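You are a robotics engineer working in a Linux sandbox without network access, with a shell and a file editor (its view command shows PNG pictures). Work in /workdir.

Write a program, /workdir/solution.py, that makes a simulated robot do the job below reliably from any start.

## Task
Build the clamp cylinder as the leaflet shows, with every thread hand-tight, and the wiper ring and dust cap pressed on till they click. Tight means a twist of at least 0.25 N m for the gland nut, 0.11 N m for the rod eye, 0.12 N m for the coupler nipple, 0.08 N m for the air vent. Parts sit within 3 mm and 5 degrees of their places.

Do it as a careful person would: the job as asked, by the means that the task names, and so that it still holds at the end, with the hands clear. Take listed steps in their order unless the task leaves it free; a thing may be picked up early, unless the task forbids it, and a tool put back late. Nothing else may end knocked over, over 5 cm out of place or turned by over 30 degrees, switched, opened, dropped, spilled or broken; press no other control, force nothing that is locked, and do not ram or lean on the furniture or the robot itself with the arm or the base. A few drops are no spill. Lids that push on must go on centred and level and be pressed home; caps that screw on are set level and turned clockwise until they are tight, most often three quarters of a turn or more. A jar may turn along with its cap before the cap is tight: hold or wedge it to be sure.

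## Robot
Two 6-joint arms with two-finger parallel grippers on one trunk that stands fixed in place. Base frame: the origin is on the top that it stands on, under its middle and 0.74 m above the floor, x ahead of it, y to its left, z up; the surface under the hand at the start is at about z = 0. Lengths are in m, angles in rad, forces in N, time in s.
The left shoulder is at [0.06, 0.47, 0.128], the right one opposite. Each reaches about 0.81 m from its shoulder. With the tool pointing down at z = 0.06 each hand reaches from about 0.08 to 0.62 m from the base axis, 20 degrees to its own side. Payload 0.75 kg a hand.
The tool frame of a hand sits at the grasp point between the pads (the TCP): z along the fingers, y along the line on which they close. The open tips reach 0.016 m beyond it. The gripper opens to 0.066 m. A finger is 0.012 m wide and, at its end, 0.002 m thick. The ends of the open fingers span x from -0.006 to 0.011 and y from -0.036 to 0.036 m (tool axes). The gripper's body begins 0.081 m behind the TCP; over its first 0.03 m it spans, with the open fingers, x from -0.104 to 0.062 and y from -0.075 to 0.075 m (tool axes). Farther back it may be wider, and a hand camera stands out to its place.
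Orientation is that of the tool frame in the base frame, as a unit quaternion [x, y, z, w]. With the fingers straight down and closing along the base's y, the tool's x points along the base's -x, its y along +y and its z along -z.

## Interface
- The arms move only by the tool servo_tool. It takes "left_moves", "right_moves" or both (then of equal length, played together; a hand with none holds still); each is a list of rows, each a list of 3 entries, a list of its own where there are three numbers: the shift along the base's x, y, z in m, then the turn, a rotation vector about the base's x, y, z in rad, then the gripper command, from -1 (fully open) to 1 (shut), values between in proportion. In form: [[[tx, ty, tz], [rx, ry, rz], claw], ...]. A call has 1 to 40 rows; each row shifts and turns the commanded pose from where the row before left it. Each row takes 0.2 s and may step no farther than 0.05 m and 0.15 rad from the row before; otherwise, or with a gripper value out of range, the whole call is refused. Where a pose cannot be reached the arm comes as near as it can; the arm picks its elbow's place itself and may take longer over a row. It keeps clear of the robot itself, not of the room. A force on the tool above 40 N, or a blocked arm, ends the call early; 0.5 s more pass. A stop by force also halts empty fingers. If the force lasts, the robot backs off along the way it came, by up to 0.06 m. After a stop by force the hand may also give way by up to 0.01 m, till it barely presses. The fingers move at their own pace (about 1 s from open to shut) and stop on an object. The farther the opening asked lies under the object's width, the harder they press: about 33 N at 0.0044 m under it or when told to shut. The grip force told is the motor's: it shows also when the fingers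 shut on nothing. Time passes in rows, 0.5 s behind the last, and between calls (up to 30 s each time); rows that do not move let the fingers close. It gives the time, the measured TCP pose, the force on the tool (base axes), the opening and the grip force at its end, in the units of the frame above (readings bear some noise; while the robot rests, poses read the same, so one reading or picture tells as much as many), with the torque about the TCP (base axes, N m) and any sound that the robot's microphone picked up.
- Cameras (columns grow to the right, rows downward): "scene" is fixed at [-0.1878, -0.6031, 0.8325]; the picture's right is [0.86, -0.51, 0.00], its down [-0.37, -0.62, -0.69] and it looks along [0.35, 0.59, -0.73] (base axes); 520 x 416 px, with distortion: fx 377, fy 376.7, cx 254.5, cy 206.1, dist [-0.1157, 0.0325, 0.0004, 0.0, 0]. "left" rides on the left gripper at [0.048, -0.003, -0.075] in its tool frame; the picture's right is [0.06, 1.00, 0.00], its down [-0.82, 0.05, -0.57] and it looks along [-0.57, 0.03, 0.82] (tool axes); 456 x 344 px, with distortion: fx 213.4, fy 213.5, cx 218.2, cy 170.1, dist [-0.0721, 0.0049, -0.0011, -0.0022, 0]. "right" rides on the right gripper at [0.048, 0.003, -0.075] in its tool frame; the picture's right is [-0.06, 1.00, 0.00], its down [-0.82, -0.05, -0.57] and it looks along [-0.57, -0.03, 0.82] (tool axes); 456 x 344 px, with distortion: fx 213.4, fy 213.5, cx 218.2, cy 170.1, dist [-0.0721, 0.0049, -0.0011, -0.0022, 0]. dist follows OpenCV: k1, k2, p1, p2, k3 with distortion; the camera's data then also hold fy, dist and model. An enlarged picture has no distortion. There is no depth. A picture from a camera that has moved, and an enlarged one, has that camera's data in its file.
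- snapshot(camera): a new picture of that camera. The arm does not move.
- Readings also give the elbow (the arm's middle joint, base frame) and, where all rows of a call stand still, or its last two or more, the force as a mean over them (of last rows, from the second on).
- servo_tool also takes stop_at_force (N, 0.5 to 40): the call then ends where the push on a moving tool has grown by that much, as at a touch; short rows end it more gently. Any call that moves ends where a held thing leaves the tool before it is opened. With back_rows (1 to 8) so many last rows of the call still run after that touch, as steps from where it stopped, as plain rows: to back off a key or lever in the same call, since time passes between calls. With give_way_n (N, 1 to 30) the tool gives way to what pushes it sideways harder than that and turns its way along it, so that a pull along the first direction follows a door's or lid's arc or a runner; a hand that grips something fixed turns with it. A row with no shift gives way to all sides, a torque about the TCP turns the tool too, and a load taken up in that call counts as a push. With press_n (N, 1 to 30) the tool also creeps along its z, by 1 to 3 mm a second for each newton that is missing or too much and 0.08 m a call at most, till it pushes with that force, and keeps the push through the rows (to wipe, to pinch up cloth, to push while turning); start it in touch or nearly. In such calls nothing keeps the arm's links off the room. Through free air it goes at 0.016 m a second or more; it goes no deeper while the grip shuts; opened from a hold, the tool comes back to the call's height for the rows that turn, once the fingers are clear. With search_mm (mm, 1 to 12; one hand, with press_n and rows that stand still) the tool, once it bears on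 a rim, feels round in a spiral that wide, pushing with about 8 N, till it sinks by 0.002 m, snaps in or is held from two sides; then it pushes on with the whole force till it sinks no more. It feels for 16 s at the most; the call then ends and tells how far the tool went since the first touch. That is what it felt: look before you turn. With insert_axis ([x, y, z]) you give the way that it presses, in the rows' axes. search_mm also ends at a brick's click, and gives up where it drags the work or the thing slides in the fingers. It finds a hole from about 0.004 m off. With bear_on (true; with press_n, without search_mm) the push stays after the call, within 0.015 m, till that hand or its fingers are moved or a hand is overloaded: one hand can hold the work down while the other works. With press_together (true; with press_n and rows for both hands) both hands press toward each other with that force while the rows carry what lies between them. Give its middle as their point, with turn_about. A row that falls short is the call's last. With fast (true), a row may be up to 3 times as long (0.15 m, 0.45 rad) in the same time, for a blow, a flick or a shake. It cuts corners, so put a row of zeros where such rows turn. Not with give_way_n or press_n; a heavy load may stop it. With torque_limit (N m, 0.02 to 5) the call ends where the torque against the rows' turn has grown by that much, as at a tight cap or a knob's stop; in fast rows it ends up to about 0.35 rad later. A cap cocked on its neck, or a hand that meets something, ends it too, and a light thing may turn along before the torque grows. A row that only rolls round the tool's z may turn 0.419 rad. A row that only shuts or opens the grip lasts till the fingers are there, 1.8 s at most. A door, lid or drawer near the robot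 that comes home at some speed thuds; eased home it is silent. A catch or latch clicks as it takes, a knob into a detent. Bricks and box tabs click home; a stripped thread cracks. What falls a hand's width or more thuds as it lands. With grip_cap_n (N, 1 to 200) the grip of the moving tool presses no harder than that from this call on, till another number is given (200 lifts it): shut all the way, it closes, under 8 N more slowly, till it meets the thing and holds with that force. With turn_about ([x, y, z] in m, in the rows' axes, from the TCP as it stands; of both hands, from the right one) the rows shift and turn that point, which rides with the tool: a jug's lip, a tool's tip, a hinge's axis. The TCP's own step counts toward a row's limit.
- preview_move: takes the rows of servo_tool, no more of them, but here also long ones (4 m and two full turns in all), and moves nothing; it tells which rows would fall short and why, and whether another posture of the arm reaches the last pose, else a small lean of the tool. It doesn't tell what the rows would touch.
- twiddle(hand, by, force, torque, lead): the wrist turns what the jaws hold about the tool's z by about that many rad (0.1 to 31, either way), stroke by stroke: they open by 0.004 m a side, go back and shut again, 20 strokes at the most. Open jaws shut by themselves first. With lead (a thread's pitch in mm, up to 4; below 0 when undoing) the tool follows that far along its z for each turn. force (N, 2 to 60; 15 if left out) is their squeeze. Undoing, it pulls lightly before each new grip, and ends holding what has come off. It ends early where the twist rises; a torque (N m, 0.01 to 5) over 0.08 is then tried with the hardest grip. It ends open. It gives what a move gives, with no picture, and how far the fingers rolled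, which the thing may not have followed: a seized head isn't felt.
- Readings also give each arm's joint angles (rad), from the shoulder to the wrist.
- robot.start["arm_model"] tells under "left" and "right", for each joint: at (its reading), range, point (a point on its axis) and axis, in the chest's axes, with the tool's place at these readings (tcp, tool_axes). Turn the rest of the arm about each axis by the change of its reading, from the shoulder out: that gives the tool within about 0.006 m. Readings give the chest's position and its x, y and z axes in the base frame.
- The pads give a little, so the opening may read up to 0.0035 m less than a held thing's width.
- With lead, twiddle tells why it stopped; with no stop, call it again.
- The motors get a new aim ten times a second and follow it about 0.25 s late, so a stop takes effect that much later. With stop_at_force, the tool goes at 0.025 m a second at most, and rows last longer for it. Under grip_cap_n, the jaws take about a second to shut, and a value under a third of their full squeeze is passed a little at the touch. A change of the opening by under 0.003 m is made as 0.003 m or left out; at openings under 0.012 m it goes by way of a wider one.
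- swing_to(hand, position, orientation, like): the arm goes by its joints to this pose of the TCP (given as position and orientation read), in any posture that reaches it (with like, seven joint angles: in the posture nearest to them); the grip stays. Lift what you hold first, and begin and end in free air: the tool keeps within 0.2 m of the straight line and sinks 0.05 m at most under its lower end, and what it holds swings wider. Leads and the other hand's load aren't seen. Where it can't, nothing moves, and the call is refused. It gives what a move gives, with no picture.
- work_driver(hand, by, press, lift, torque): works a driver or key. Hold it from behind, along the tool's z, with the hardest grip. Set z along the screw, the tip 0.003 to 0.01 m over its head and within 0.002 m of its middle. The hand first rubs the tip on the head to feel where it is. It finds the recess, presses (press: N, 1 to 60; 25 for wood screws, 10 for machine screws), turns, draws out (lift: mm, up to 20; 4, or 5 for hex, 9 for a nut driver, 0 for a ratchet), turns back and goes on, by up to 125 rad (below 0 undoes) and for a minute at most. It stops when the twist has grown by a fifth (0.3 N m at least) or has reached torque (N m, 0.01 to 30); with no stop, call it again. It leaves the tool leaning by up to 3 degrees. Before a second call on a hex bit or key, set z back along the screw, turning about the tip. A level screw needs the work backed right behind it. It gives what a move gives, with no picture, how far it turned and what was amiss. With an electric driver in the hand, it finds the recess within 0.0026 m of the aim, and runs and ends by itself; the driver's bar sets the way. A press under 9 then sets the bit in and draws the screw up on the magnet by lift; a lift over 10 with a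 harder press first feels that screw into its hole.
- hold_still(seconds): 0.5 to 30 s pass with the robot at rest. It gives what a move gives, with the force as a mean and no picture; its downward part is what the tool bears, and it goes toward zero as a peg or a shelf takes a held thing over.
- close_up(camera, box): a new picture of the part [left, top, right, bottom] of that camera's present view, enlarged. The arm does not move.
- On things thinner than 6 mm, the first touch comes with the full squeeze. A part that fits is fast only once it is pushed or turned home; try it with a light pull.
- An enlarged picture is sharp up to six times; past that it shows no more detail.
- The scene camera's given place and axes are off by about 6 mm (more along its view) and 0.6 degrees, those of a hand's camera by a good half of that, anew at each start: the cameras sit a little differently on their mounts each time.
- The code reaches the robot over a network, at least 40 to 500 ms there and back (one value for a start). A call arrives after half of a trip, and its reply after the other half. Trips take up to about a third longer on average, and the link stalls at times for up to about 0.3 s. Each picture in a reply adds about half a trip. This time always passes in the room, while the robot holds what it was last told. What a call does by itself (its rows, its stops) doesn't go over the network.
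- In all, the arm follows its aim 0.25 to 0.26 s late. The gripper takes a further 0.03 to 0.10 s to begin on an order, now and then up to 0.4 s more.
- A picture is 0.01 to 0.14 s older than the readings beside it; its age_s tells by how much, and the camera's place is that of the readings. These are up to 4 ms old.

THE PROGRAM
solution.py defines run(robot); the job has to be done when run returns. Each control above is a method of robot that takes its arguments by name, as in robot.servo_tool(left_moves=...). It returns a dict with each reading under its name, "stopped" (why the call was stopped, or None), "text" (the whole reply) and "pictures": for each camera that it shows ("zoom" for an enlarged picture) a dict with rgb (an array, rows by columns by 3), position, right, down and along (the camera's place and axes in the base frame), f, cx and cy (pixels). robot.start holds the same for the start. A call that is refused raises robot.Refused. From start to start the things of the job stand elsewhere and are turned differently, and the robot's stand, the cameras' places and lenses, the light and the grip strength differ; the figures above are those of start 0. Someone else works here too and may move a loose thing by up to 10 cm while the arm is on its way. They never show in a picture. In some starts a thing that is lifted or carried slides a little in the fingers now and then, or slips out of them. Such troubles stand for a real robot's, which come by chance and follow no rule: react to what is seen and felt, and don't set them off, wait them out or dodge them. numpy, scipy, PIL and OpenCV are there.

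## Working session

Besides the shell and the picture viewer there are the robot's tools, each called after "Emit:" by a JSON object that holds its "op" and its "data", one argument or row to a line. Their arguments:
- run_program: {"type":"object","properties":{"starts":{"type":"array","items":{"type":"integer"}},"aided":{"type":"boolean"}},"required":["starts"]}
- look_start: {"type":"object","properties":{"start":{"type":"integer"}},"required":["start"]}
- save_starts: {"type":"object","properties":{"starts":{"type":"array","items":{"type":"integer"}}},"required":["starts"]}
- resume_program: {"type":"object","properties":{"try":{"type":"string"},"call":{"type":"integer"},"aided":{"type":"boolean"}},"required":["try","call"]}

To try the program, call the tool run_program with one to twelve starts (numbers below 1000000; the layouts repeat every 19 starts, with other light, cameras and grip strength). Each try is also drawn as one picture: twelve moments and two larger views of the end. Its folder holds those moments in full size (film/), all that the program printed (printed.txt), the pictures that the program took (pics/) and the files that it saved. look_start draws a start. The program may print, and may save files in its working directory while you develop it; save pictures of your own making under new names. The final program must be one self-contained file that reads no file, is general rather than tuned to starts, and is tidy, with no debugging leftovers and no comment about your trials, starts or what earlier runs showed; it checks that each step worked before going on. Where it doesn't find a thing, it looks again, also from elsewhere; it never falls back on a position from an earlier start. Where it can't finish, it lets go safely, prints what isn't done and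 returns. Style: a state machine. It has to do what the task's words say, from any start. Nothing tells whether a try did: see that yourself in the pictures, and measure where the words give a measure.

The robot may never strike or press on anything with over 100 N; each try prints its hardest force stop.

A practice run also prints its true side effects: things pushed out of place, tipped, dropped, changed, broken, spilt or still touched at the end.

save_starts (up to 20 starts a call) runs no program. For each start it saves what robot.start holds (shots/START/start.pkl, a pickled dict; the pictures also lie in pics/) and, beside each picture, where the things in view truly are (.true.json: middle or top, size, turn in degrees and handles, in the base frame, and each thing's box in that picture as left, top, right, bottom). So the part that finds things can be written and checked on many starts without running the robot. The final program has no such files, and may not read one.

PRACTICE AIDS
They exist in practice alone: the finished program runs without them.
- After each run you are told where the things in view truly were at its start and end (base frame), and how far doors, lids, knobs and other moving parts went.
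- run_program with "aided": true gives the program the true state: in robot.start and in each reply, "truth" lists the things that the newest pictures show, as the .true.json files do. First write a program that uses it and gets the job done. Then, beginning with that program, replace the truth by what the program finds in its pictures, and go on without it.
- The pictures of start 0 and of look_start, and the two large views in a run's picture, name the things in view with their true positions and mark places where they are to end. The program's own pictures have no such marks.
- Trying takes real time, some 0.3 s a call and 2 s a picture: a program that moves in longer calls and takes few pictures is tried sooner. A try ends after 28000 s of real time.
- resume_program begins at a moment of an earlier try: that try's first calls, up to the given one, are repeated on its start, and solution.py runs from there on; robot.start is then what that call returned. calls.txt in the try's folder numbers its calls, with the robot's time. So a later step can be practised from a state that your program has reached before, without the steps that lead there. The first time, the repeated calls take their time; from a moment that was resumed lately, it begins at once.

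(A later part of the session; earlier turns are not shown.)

```bash
cd /workdir/runs; for d in 0[6-8]*; do [ -f $d/dbg.txt ] && awk -v d=$d '/^== /{st=$2} st=="set_down" && /HELD rod eye/{print d,$0}' $d/dbg.txt; done | cut -c1-230; cat /workdir/src/50_view.py
```

```text
060_start110    789 HELD rod eye True e [0.52, 0.42, 0.21, 0.15, 0.07, 0.08, 0.51, 0.5, 0.03, 0.04] n [311, 320] [-22.7   0.2  31.7] axis [ 728.4    8.8 -685.1] change [ 0.2  0.1  0.1 -1.7  6.3 -3. ]
060_start111    624 HELD rod eye True e [0.7] n [323] [-20.5   1.4  29.9] axis [ 721.3  -22.7 -692.2] change [ 0.1  0.2 -0.  -3.5  1.6 -3.6]
060_start112    770 HELD rod eye True e [0.64, 0.48] n [332, 330] [-21.1   0.4  31.6] axis [ 726.7   -7.1 -687. ] change [ 0.1 -0.   0.1  0.3  4.1 -2.9]
060_start113    714 HELD rod eye True e [0.73] n [324] [-21.2  -0.2  30.9] axis [ 729.1    8.5 -684.4] change [ 0.1  0.   0.  -0.5  2.3  1.1]
060_start114    675 HELD rod eye True e [0.67] n [310] [-21.    1.2  30.9] axis [ 724.    -6.3 -689.7] change [ 0.1  0.1 -0.1 -1.8  1.4 -0.5]
060_start115    719 HELD rod eye True e [0.67] n [279] [-32.    1.7   1.1] axis [993.2 -40.7 109.5] change [ 0.1  0.   0.2 -0.4  8.2 -0.3]
060_start115    740 HELD rod eye True e [0.68] n [322] [-22.5  -0.3  31.1] axis [ 732.6   14.4 -680.5] change [ 0.2 -0.1 -0.1  3.4  3.7  0.5]
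060_start116    692 HELD rod eye True e [0.71] n [277] [-29.3   0.1  -6.5] axis [915.8 -10.5 401.4] change [-0.   0.1  0.1 -6.5  2.  -3.2]
060_start116    710 HELD rod eye True e [0.68] n [331] [-21.2  -0.7  31.1] axis [ 724.8   12.4 -688.9] change [ 0.2 -0.1  0.   1.3  5.1  0.5]
060_start117    724 HELD rod eye True e [0.7] n [309] [-26.1   0.8 -17. ] axis [731.2 -24.3 681.8] change [  0.1   0.4  -0.1   3.6   0.1 -11.1]
060_start117    744 HELD rod eye True e [0.65] n [324] [-20.6   1.3  32.1] axis [ 703.1  -27.4 -710.5] change [  0.8   0.8   1.5 -15.3  42.9 -16.7]
060_start118    676 HELD rod eye True e [0.66] n [357] [  3.  -24.5   3.9] axis [-11.8 998.7  50.5] change [ 0.1 -0.  -0.1 -7.2 28.3 -5. ]
060_start118    699 HELD rod eye True e [0.73] n [320] [-20.8  -0.4  31.8] axis [ 722.3   10.7 -691.5] change [ 0.1 -0.   0.1  0.6  2.8  0.1]
061_start2001    692 HELD rod eye True e [0.57, 0.46, 0.2, 0.18, 0.11, 0.1, 0.58] n [326, 320] [-20.4   0.1  29.7] axis [ 722.4   -0.6 -691.4] change [ 0.1 -0.1 -0.   2.2  1.9  1.7]
061_start2002    722 HELD rod eye True e [0.57, 0.33, 0.2, 0.14, 0.05, 0.09, 0.57] n [310, 296] [-22.   -0.2  32.1] axis [ 711.9    8.8 -702.2] change [-0.  -0.   0.   0.3  0.4  0.1]
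061_start2003    566 HELD rod eye True e [0.64, 0.63] n [349, 349] [ 3.5 24.3  3.2] axis [   4.6 -992.7  120.5] change [-0.  -0.   0.  -0.9  2.   0.2]
061_start2003    590 HELD rod eye True e [0.7] n [324] [-19.8  -1.3  32.4] axis [ 718.2   41.8 -694.6] change [ 0.1 -0.1  0.   1.5  1.2  0.7]
061_start2004    733 HELD rod eye True e [0.69] n [327] [-21.7   1.3  31.7] axis [ 728.9  -43.2 -683.2] change [ 0.1  0.   0.  -1.   1.5 -0.4]
061_start2005    803 HELD rod eye True e [0.77] n [322] [-21.2   1.5  31.2] axis [ 731.1  -38.2 -681.2] change [  0.1   1.1   0.1 -20.5   2.9 -23.3]
061_start2007    602 HELD rod eye True e [0.64, 0.65] n [288, 287] [-31.6  -1.1   2.4] axis [993.1  32.6 112.5] change [-0.  -0.  -0.1 -0.2 -2.9  0.5]
061_start2007    620 HELD rod eye True e [0.68] n [331] [-20.8   0.3  30.4] axis [ 725.8   -8.3 -687.9] change [ 0.1 -0.   0.1  0.3  4.1  0.2]
061_start2008    678 HELD rod eye True e [0.75] n [323] [-21.1   2.2  31.9] axis [ 726.1  -58.4 -685.1] change [  0.2   2.   -0.  -39.6   2.4 -42. ]
061_start2009    630 HELD rod eye True e [0.72] n [291] [-32.   -0.2   1.9] axis [993.9  22.6 107.6] change [ 0.   0.1 -0.1 -2.9 -0.  -2.3]
061_start2009    652 HELD rod eye True e [0.72] n [330] [-21.7   1.8  31.9] axis [ 719.   -41.3 -693.8] change [  0.1   0.7  -0.  -13.9   1.4 -14.7]
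061_start2010    735 HELD rod eye True e [0.61, 0.61, 0.19, 0.11] n [289, 289] [-19.9  -0.3  30.3] axis [ 729.1   10.6 -684.4] change [ 0.1  0.1  0.  -2.4  2.8 -3.4]
067_start11    961 HELD rod eye True e [0.55, 0.55, 0.54, 0.33] n [422, 422] [37.8  0.1  2.4] axis [-994.8    2.5  102.2] change [-0.  -0.  -0.1 -1.3  1.7  0. ] of 11
067_start11    998 HELD rod eye True e [0.71] n [282] [-31.9  -0.6   2. ] axis [992.5  23.5 120.3] change [ 0.  -0.   0.2  7.   2.8  0.2] of 1
067_start11    1016 HELD rod eye True e [0.7] n [331] [-21.5   0.3  31.9] axis [ 728.1   -3.  -685.5] change [ 0.2  0.  -0.  -1.1  4.5  0.7] of 1
067_start14    853 HELD rod eye True e [0.72] n [283] [-30.3   1.5   2.8] axis [992.5 -42.8 114.2] change [ 0.   0.1 -0.2 -2.8 -3.4 -4.6] of 1
067_start14    872 HELD rod eye True e [0.72] n [315] [-20.8  -0.4  30.9] axis [ 725.    11.  -688.7] change [ 0.1 -0.1 -0.   2.1  1.8  2.2] of 1
067_start2    1069 HELD rod eye False e [0.26, 0.25, 0.25, 0.24] n [346, 336] [  1.2 -24.6   7.6] axis [ -62.6  992.7 -102.7] change [-0.2  0.3 -2.9 35.3  5.8 63.1] of 90
067_start2    1094 HELD rod eye True e [0.67, 0.67, 0.24] n [325, 328] [-21.9  -0.5  31.4] axis [ 726.5   18.8 -686.9] change [ 0.1 -0.  -0.1  0.5  1.6 -0.9] of 3
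067_start7    926 HELD rod eye True e [0.73] n [328] [-22.2   0.8  32.3] axis [ 731.6  -20.7 -681.5] change [ 0.1  0.  -0.1 -0.5  1.3 -0.4] of 1
069_start2012    944 HELD rod eye True e [0.7] n [329] [-21.1   0.7  30.5] axis [ 727.1  -24.2 -686.1] change [ 0.1  0.1  0.  -2.3  1.5 -3.9] of 1
069_start2012    981 HELD rod eye True e [0.66, 0.66, 0.66] n [226, 226] [ 0.5  0.7 52.1] axis [  47.8  -11.6 -998.8] change [-0.1  0.   0.2 -0.4 -0.2  0.7] of 3
069_start2018    1258 HELD rod eye True e [0.68, 0.67] n [355, 356] [  3.9 -24.5   3.1] axis [ -1.9 998.8  48. ] change [-0.3  0.   0.3 -8.3  2.9 -9.8] of 2
069_start2018    1279 HELD rod eye True e [0.71] n [328] [-21.4  -0.3  32.7] axis [ 722.1    6.5 -691.8] change [ 0.1 -0.1  0.1  2.6  2.   2. ] of 1
069_start2018    1312 HELD rod eye True e [0.66, 0.66, 0.33, 0.27] n [213, 223] [ 2.1  0.2 46.4] axis [ -12.8   -6.5 -999.9] change [ 1.2  0.1  6.6 -2.3  9.2 -8.8] of 4
069_start2020    890 HELD rod eye True e [0.6, 0.46, 0.32, 0.22] n [331, 327] [-20.4  -1.5  30.7] axis [ 722.    42.4 -690.6] change [ 0.2 -0.8  0.  16.6  4.1 15.1] of 8
069_start2020    921 HELD rod eye True e [0.61, 0.61, 0.61, 0.4] n [241, 241] [-0.9 -0.  50.8] axis [   -6.8     0.6 -1000. ] change [-0.  -0.1  0.1  1.1  1.7  2.5] of 7
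070_start2017    817 HELD rod eye True e [0.7] n [290] [-25.1   0.8 -14.4] axis [765.5 -17.5 643.2] change [ -1.2   0.7   1.2   7.3  41.7 -18.2] of 1
070_start2017    838 HELD rod eye True e [0.7] n [323] [-19.8  -0.4  33.1] axis [ 690.9   10.7 -722.9] change [ 1.3 -0.2  1.8  1.2 54.4  4.3] of 1
070_start2017    870 HELD rod eye True e [0.61, 0.61, 0.46, 0.29] n [210, 228] [ 2.2  0.1 50.8] axis [ -21.1   -0.9 -999.8] change [ 0.7 -0.1  9.9  4.4 17.1  2.4] of 7
070_start3001    921 HELD rod eye True e [0.75] n [321] [-21.8   0.8  32.1] axis [ 730.5  -31.4 -682.2] change [ 0.1  0.  -0.  -0.9  1.6 -0.5] of 1
070_start3001    954 HELD rod eye True e [0.65, 0.65, 0.65, 0.41] n [226, 226] [-0.   0.3 56.6] axis [   7.   -11.7 -999.9] change [-0.   0.1 -0.  -0.5 -0.1  0. ] of 4
070_start3002    695 HELD rod eye True e [0.66, 0.46, 0.28, 0.05] n [309, 307] [-20.7   0.9  33.8] axis [ 689.3   -6.5 -724.5] change [  1.2   0.5   2.  -12.1  59.   -9.7] of 4
070_start3002    737 HELD rod eye True e [0.68, 0.68] n [229, 228] [ 0.4  0.2 50.3] axis [   -1.5     4.8 -1000. ] change [-0.  -0.   0.   0.3  2.2  1.4] of 2
070_start3003    915 HELD rod eye False e [0.26, 0.24, 0.23, 0.21] n [289, 298] [-28.9   0.2  18.6] axis [991.3  -6.5 131.4] change [  2.7  -0.1  17.   -5.4 -19.2   2.9] of 90
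070_start3003    931 HELD rod eye True e [0.7] n [324] [-21.3   1.7  30.7] axis [ 729.9  -51.5 -681.6] change [ 0.2  0.3  0.  -6.4  4.2 -8.2] of 1
070_start3004    796 HELD rod eye True e [0.74] n [273] [-29.3  -0.2  -5.5] axis [913.5  -4.1 406.8] change [  0.1  -0.1  -0.3  -1.3 -11.4   1.8] of 1
070_start3004    814 HELD rod eye True e [0.72] n [328] [-21.1  -0.7  31.4] axis [ 723.1   11.4 -690.6] change [ 0.1 -0.1  0.1  1.1  3.1  1.6] of 1
070_start3004    843 HELD rod eye True e [0.72, 0.59, 0.34, 0.32] n [215, 228] [ 0.7 -0.4 56.1] axis [ -11.    -0.  -999.9] change [-0.8 -0.2 15.9  5.  10.3  3.6] of 5
072_start3001    818 HELD rod eye True e [0.72] n [326] [-22.   -0.1  32.3] axis [ 731.7    4.4 -681.6] change [ 0.  -0.  -0.   0.   0.9  0.5] of 1
072_start3005    882 HELD rod eye True e [0.69, 0.66, 0.51] n [333, 420] [-31.5  -0.5  -6.1] axis [750.3  13.7 660.9] change [ -2.3   0.3   3.9  -6.9 101.7 -13.4] of 3
072_start3005    919 HELD rod eye True e [0.75] n [323] [-19.9  -1.8  31. ] axis [ 726.8   54.5 -684.7] change [ 0.2 -0.1  0.1  3.2  3.9  2.9] of 1
072_start3006    765 HELD rod eye True e [0.65, 0.64, 0.63, 0.24] n [346, 346] [  3.8 -24.4   3.7] axis [-50.8 990.4 128.3] change [ 0.3 -0.  -0.5 14.3 -9.9  9.4] of 5
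072_start3006    786 HELD rod eye True e [0.69] n [328] [-21.7  -0.4  31.5] axis [ 723.3    2.9 -690.5] change [ 0.2 -0.2  0.1  3.5  4.7  2.7] of 1
072_start3006    821 HELD rod eye True e [0.63, 0.63, 0.63, 0.35] n [220, 219] [-0.3 -0.6 49.1] axis [ -17.3    8.6 -999.8] change [-1.  -0.3  9.5  8.2  9.8  4.3] of 6
072_start3007    1229 HELD rod eye True e [0.7] n [325] [-21.4  -1.   31.4] axis [ 715.1   26.4 -698.5] change [-0.3 -1.   1.2 19.7 18.1 21. ] of 1
072_start3007    1270 HELD rod eye True e [0.58, 0.58, 0.58, 0.58] n [230, 230] [ 2.3 -0.8 49.5] axis [  -4.    15.2 -999.9] change [-0.1 -0.1  0.2  1.3  1.4  1.4] of 9
072_start3008    820 HELD rod eye True e [0.71] n [328] [-20.6  -0.7  29.9] axis [ 726.4   18.  -687. ] change [ 0.1 -0.1 -0.1  2.4  1.3  0.9] of 1
072_start3008    838 HELD rod eye True e [0.7] n [221] [ 1.1  0.5 51.5] axis [  13.1  -11.5 -999.8] change [-0.   0.   0.  -0.5  0.5  0.2] of 1
072_start3008    865 HELD rod eye True e [0.68, 0.41, 0.29, 0.28] n [215, 214] [ 0.1 -0.5 55.1] axis [ -15.2    9.  -999.8] change [-0.2 -0.1 16.3 -3.8 15.8  9.1] of 5
072_start3009    858 HELD rod eye True e [0.66, 0.29, 0.14] n [327, 322] [-21.    1.1  30.6] axis [ 714.6  -25.6 -699.1] change [  0.2   0.8   0.  -16.9   3.6 -16.4] of 3
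072_start3010    655 HELD rod eye True e [0.57, 0.57, 0.56, 0.44] n [348, 348] [ 2.7 24.4  1.9] axis [   5.6 -992.4  122.6] change [-0.2 -0.   0.2  1.7  0.8  4.1] of 10
072_start3010    679 HELD rod eye True e [0.68, 0.32] n [332, 330] [-21.3   0.7  31.4] axis [ 718.9  -16.3 -694.9] change [ 0.1  0.1  0.  -1.   2.9 -1.8] of 2
072_start3010    709 HELD rod eye True e [0.65, 0.52, 0.5, 0.5] n [219, 212] [ 4.9 -0.4 48.4] axis [ -19.8   12.8 -999.7] change [ 4.  -0.4  8.7  7.8 14.8 -1.3] of 13
072_start3011    721 HELD rod eye True e [0.75] n [287] [-31.3  -0.    1.3] axis [993.3   3.9 115.2] change [-0.   0.   0.1 -3.1 -0.2 -2.1] of 1
072_start3011    740 HELD rod eye True e [0.71] n [326] [-21.5  -0.2  31.1] axis [ 727.8    7.6 -685.8] change [ 0.1 -0.  -0.1  1.   1.5  0.8] of 1
072_start3011    772 HELD rod eye True e [0.66, 0.37, 0.35, 0.34] n [235, 225] [ 3.3 -0.2 51.9] axis [    0.1     7.2 -1000. ] change [ 2.4 -0.  13.3 -1.3  2.2  0.8] of 5
080_start4030    124 HELD rod eye True e [0.41, 0.4, 0.39, 0.39] n [286, 295] [35.   0.  27.4] axis [-890.9   -4.4 -454.1] change [ 0.7  0.1 -0.5  7.7 27.4  9.4] of 20
080_start4030    149 HELD rod eye True e [0.67, 0.67, 0.67] n [324, 324] [-21.1   1.2  34. ] axis [ 694.2  -35.6 -718.9] change [  1.4   0.7   1.3 -12.1  47.2 -17.7] of 3
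081_start4030    63 HELD rod eye True e [0.73] n [310] [-21.5  -0.2  31.8] axis [ 730.    27.9 -682.9] change [ 0.1 -0.  -0.1 -0.   1.7  3. ] of 1
082_start4016    924 HELD rod eye True e [0.69] n [329] [-21.9  -1.3  31.1] axis [ 727.1   31.5 -685.9] change [ 0.  -0.  -0.1  0.5  0.6  0. ] of 1
082_start4022    833 HELD rod eye True e [0.63, 0.62, 0.61, 0.3] n [426, 423] [37.2 -0.8  1.9] axis [-993.3   30.6  111. ] change [ 0.1 -0.   0.1  1.9 -6.3  0. ] of 6
082_start4022    851 HELD rod eye True e [0.74] n [318] [-21.8   0.4  32.2] axis [ 730.4   -2.8 -683. ] change [ 0.1 -0.1  0.   1.3  2.   1.6] of 1
082_start4030    869 HELD rod eye True e [0.68, 0.68] n [292, 293] [-32.5  -0.1   1.8] axis [992.6   4.4 121.4] change [-0.  -0.  -0.2 -0.4 -5.2  0.4] of 2
082_start4030    888 HELD rod eye True e [0.73] n [327] [-21.8   0.4  31.1] axis [ 728.5  -11.4 -685. ] change [ 0.1  0.   0.1  0.1  4.4 -0.2] of 1
083_start4019    1163 HELD rod eye True e [0.73] n [292] [-31.9   0.6  14.9] axis [ 984.   -14.3 -177.4] change [-0.   0.   0.   0.6 -0.9 -1.8] of 1
085_start4016    1148 HELD rod eye True e [0.7] n [173] [-17.5  -0.1  36.2] axis [ 502.5   -1.9 -864.6] change [-0.8 -0.   1.4  2.   3.6 -1. ] of 1
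085_start4018    998 HELD rod eye False e [0.1, 0.1, 0.1, 0.09] n [145, 210] [-14.4  -0.1  36.3] axis [ 464.7    3.4 -885.5] change [0. 0. 0. 0. 0. 0.] of 90
085_start4018    1008 HELD rod eye False e [0.12, 0.09, 0.09, 0.09] n [172, 142] [-14.4  -0.1  36.3] axis [ 464.7    3.4 -885.5] change [0. 0. 0. 0. 0. 0.] of 90
085_start4018    1037 HELD rod eye True e [0.73] n [323] [-22.4   1.7  31.2] axis [ 732.6  -45.2 -679.1] change [ 0.   0.1 -0.  -1.2  0.3 -1.3] of 1
085_start4022    974 HELD rod eye True e [0.67, 0.66, 0.53] n [332, 335] [-22.  -0. -20.] axis [687.2  -6.2 726.4] change [ 0.2 -0.  -0.2 -0.7 -7.9  1.5] of 3
085_start4022    993 HELD rod eye True e [0.74] n [317] [-21.1  -0.4  31. ] axis [ 729.3   12.7 -684.1] change [ 0.1 -0.  -0.   0.1  1.1  0.5] of 1
085_start4030    1264 HELD rod eye True e [0.65, 0.65, 0.64, 0.18] n [356, 356] [ 3.1 25.   5.1] axis [  -0.6 -998.4   56. ] change [-0.1 -0.   0.4  8.9  2.   2.7] of 4
085_start4030    1284 HELD rod eye True e [0.71] n [331] [-20.6  -0.3  30. ] axis [ 725.4   13.5 -688.2] change [ 0.1 -0.1  0.1  1.1  3.9  1.1] of 1
# ---------------------------------------------------------------- pictures

# Colours as log(red / green) and log(blue / green), less those of the table.
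TINTS = {"grey": (-0.38, 0.11), "green": (-0.7, -0.25), "blue": (-0.55, 0.6), "red": (0.5, 0.03),
         "brass": (-0.1, -0.42), "wood": (-0.19, -0.16)}


class View:
    """One picture of a hand camera, free of distortion."""

    def __init__(self, picture, arm):
        rgb = np.asarray(picture["rgb"])
        self.f, self.middle = picture["f"], np.array([picture["cx"], picture["cy"]])
        self.size = np.array(rgb.shape[1::-1])
        if "dist" in picture:
            lens = np.array([[self.f, 0, self.middle[0]], [0, picture["fy"], self.middle[1]], Z])
            ideal = np.array([[self.f, 0, self.middle[0]], [0, self.f, self.middle[1]], Z])
            rgb = cv2.undistort(rgb, lens, np.array(picture["dist"], float), None, ideal)
        self.rgb = rgb
        self.tones = cv2.GaussianBlur(np.sqrt(rgb.astype(np.float32) / 255), (0, 0), 0.8)
        self.arm, self.q, self.gap = arm, arm.q_of(picture), arm.gap
        self.slopes, self.tints = {}, {}
        logs = np.log(cv2.GaussianBlur(rgb.astype(np.float32), (0, 0), 0.8) + 4)
        colour = logs[..., ::2] - logs[..., 1:2]
        reddish = (abs(colour - [0.5, -0.17]) < 0.24).all(-1) & (rgb[..., 0] > 70)
        if "dist" in picture and reddish.mean() > 0.08:
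            arm.table_colour = np.median(colour[reddish], axis=0)
        self.colour = (colour - arm.table_colour).astype(np.float32)

    @property
    def tool(self):
        return self.arm.tool_at(self.q)

    @property
    def pose(self):
        return self.tool @ self.arm.mount

    def fingers(self):
        tool = self.tool
        return [(shape, tool @ pose) for shape, pose in fingers(self.gap)]

    def project(self, points):
        seen = carry(inverse(self.pose), points)
        return seen[..., :2] / np.maximum(seen[..., 2:], 2 * MM) * self.f + self.middle

    def rays(self, pixels):
        slopes = (np.asarray(pixels, float) - self.middle) / self.f
        return np.concatenate([slopes, np.ones_like(slopes[..., :1])], -1) @ self.pose[:3, :3].T

    def on_level(self, pixels, height):
        """Where the rays through some pixels meet a level plane."""
        rays, eye = self.rays(pixels), self.pose[:3, 3]
        return eye + rays * (height - eye[2]) / np.minimum(rays[..., 2:], -1e-3)

    def pixel_size(self, point):
        return carry(inverse(self.pose), point)[2] / self.f

    def contains(self, pixels, margin=4):
        return ((pixels > margin) & (pixels < self.size - 1 - margin)).all(-1)

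    def tint(self, name):
        """How strongly each pixel shows a tint, from 0 to 1."""
        if name not in self.tints:
            if name == "table":
                strength = np.clip(2 - norm(self.colour, axis=-1) / 0.1, 0, 1)
            else:
                pure = np.array(TINTS[name])
                along = self.colour @ pure / (pure @ pure)
                aside = abs(self.colour @ [-pure[1], pure[0]]) / (pure @ pure)
                strength = np.clip((along - 0.3) / 0.45, 0, 1) \
                    * np.clip((0.65 - aside / np.maximum(along, 0.3)) / 0.25, 0, 1)
            self.tints[name] = strength.astype(np.float32)
        return self.tints[name]

    def cover(self, bodies):
        """The mask of the pixels that the bodies cover."""
        mask = np.zeros(self.size[::-1], np.uint8)
        to_camera = inverse(self.pose)
        for shape, pose in bodies:
            for solid in shape:
                points = carry(pose, solid.points)
                points = points[carry(to_camera, points)[:, 2] > 5 * MM]
                if len(points) > 2 and not solid.cut:
                    corners = self.project(points).clip(-2e4, 2e4).round().astype(np.int32)
                    cv2.fillConvexPoly(mask, cv2.convexHull(corners), 1)
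        return mask

    def outline(self, shape, pose, others=()):
        """The visible edge points of a body, with their pixels and normals."""
        eye = self.pose[:3, 3]
        spacing = max(1.2 * MM, 6 * self.pixel_size(pose[:3, 3]))
        edges = [solid.edges(carry(inverse(pose), eye), spacing) for solid in shape]
        points, directions = map(np.vstack, zip(*edges))
        points, directions = carry(pose, points), directions @ pose[:3, :3].T
        pixels = self.project(points)
        tangents = self.project(points + directions * 0.1 * MM) - pixels
        shown = self.contains(pixels)
        shown[shown] = ~hidden(points[shown], eye, [(shape, pose), *self.fingers(), *others])
        return points[shown], pixels[shown], unit(tangents[shown] @ [[0, 1], [-1, 0]])

    def find_edges(self, pixels, normals, reach):
        """The offset of the best edge along each normal, and its weight."""
        half = int(np.ceil(2 * reach)) + 3
        offsets = np.arange(-half, half + 1) * 0.5
        profiles = 0
        for aside in (-1.5, 0, 1.5):
            probes = ((pixels + aside * normals @ [[0, 1], [-1, 0]])[:, None]
                      + normals[:, None] * offsets[:, None]).astype(np.float32)
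            profiles = profiles + cv2.remap(self.tones, probes, None, cv2.INTER_LINEAR,
                                            borderMode=cv2.BORDER_REPLICATE) / 3
        slope = norm(profiles[:, 2:] - profiles[:, :-2], axis=2)
        before, here, after = slope[:, :-2], slope[:, 1:-1], slope[:, 2:]
        offsets = offsets[2:-2]
        merit = ((here >= after) & (here > before)) * np.minimum(here, 0.06) \
            * np.exp(-0.5 * (offsets / (0.6 * reach)) ** 2)
        best = np.arange(len(pixels)), merit.argmax(1)
        bow = np.minimum(before[best] - 2 * here[best] + after[best], -1e-9)
        weights = np.clip((here[best] - 0.008) / 0.03, 0, 1) * (merit[best] > 0)
        shifts = np.clip(0.25 * (before[best] - after[best]) / bow, -0.5, 0.5)
        return offsets[best[1]] + shifts, weights

    def agreement(self, pixels, normals, shifts, blur):
        """For each shift, how well the picture's edges run along an outline (up to 1)."""
        if blur not in self.slopes:
            tones = cv2.GaussianBlur(self.tones, (0, 0), blur) if blur else self.tones
            dx, dy = (cv2.Sobel(tones, cv2.CV_32F, *d) * np.hypot(1, blur) / 8 for d in ((1, 0), (0, 1)))
            self.slopes[blur] = np.dstack([(dx * dx).sum(2), (dx * dy).sum(2), (dy * dy).sum(2)])
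        probes = (shifts[:, None] + pixels).astype(np.float32)
        xx, xy, yy = np.moveaxis(cv2.remap(self.slopes[blur], probes, None, cv2.INTER_LINEAR), -1, 0)
        u, v = normals.T
        across = np.maximum(xx * u * u + 2 * xy * u * v + yy * v * v, 0)
        energy = xx + yy + 1e-9
        return ((2 * (across / energy) ** 2 - 0.75) / 1.25 * energy / (energy + 0.012 ** 2)).mean(1)

    def filling(self, tint, body, others, shifts):
        """For each shift, how well a tint fills a body's silhouette and ends there (up to 1)."""
        inside, blocked = self.cover([body]), self.cover([*self.fingers(), *others])
        width = max(2.5, 0.14 * np.sqrt(inside.sum()))
        around = cv2.distanceTransform(1 - inside, cv2.DIST_L2, 3)
        means = []
        for mask in (inside > 0, (around > 1) & (around < 1 + width)):
            pixels = np.argwhere(mask & (blocked == 0))[:, ::-1]
            if len(pixels) < 10:
                return np.zeros(len(shifts))
            pixels = pixels[np.linspace(0, len(pixels) - 1, 199).astype(int)]
            probes = (shifts[:, None] + pixels).astype(np.float32)
            means.append(cv2.remap(self.tint(tint), probes, None, cv2.INTER_NEAREST).mean(1))
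        return means[0] - means[1]


class Fit:
    """A body's pose, drawn onto the edges in a view.

    The spread tells how far the pose may be from the first guess: shifts along
    and turns about the given axes.
    """

    def __init__(self, view, shape, guess, spread, others=(), axes=np.eye(3), reach=2 * MM):
        self.view, self.pose, self.score, self.count = view, guess, 0.0, 0
        scale = max(min(view.pixel_size(carry(guess, solid.centre)) for solid in shape), 0.02 * MM)
        prior = np.kron(np.eye(2), axes.T) / np.array(spread)[:, None]
        fine = max(1.5, 0.4 * MM / scale)
        for reach in np.geomspace(max(reach / scale, 2 * fine), fine, 5):
            points, pixels, normals = view.outline(shape, self.pose, others)
            if len(points) < 12:
                self.score = 0.0
                return
            offsets, weights = view.find_edges(pixels, normals, reach)
            jacobian = self.jacobian(points, normals)
            step, drift = np.zeros(6), prior @ difference(self.pose, guess)
            for _ in range(4):
                misses = jacobian @ step - offsets
                trust = weights / (1 + (4 * misses / reach) ** 2) / (0.8 * reach) ** 2
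                self.hessian = jacobian.T @ (jacobian * trust[:, None])
                self.gradient = jacobian.T @ (trust * misses)
                change = np.linalg.solve(self.hessian + prior.T @ prior,
                                         -self.gradient - prior.T @ (drift + prior @ step))
                step += change
            self.gradient += self.hessian @ change
            self.pose = nudged(self.pose, step)
        _, self.pixels, normals = view.outline(shape, self.pose, others)
        self.count = len(self.pixels)
        if self.count:
            self.score = view.agreement(self.pixels, normals, np.zeros((1, 2)), 0)[0]

    def tinged(self, tint):
        """The share of the outline that runs by a tint."""
        u, v = self.pixels.astype(int).T
        return grown(self.view.tint(tint) > 0.5, 3)[v, u].mean()

    def jacobian(self, points, normals):
        """How a nudge of the pose moves the edge points along their normals."""
        camera = self.view.pose
        seen = carry(inverse(camera), points)
        pulls = np.c_[normals, -(normals * seen[:, :2]).sum(1) / seen[:, 2]]
        pulls = pulls * self.view.f / seen[:, 2:] @ camera[:3, :3].T
        return np.c_[pulls, np.cross(points - self.pose[:3, 3], pulls)]
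```

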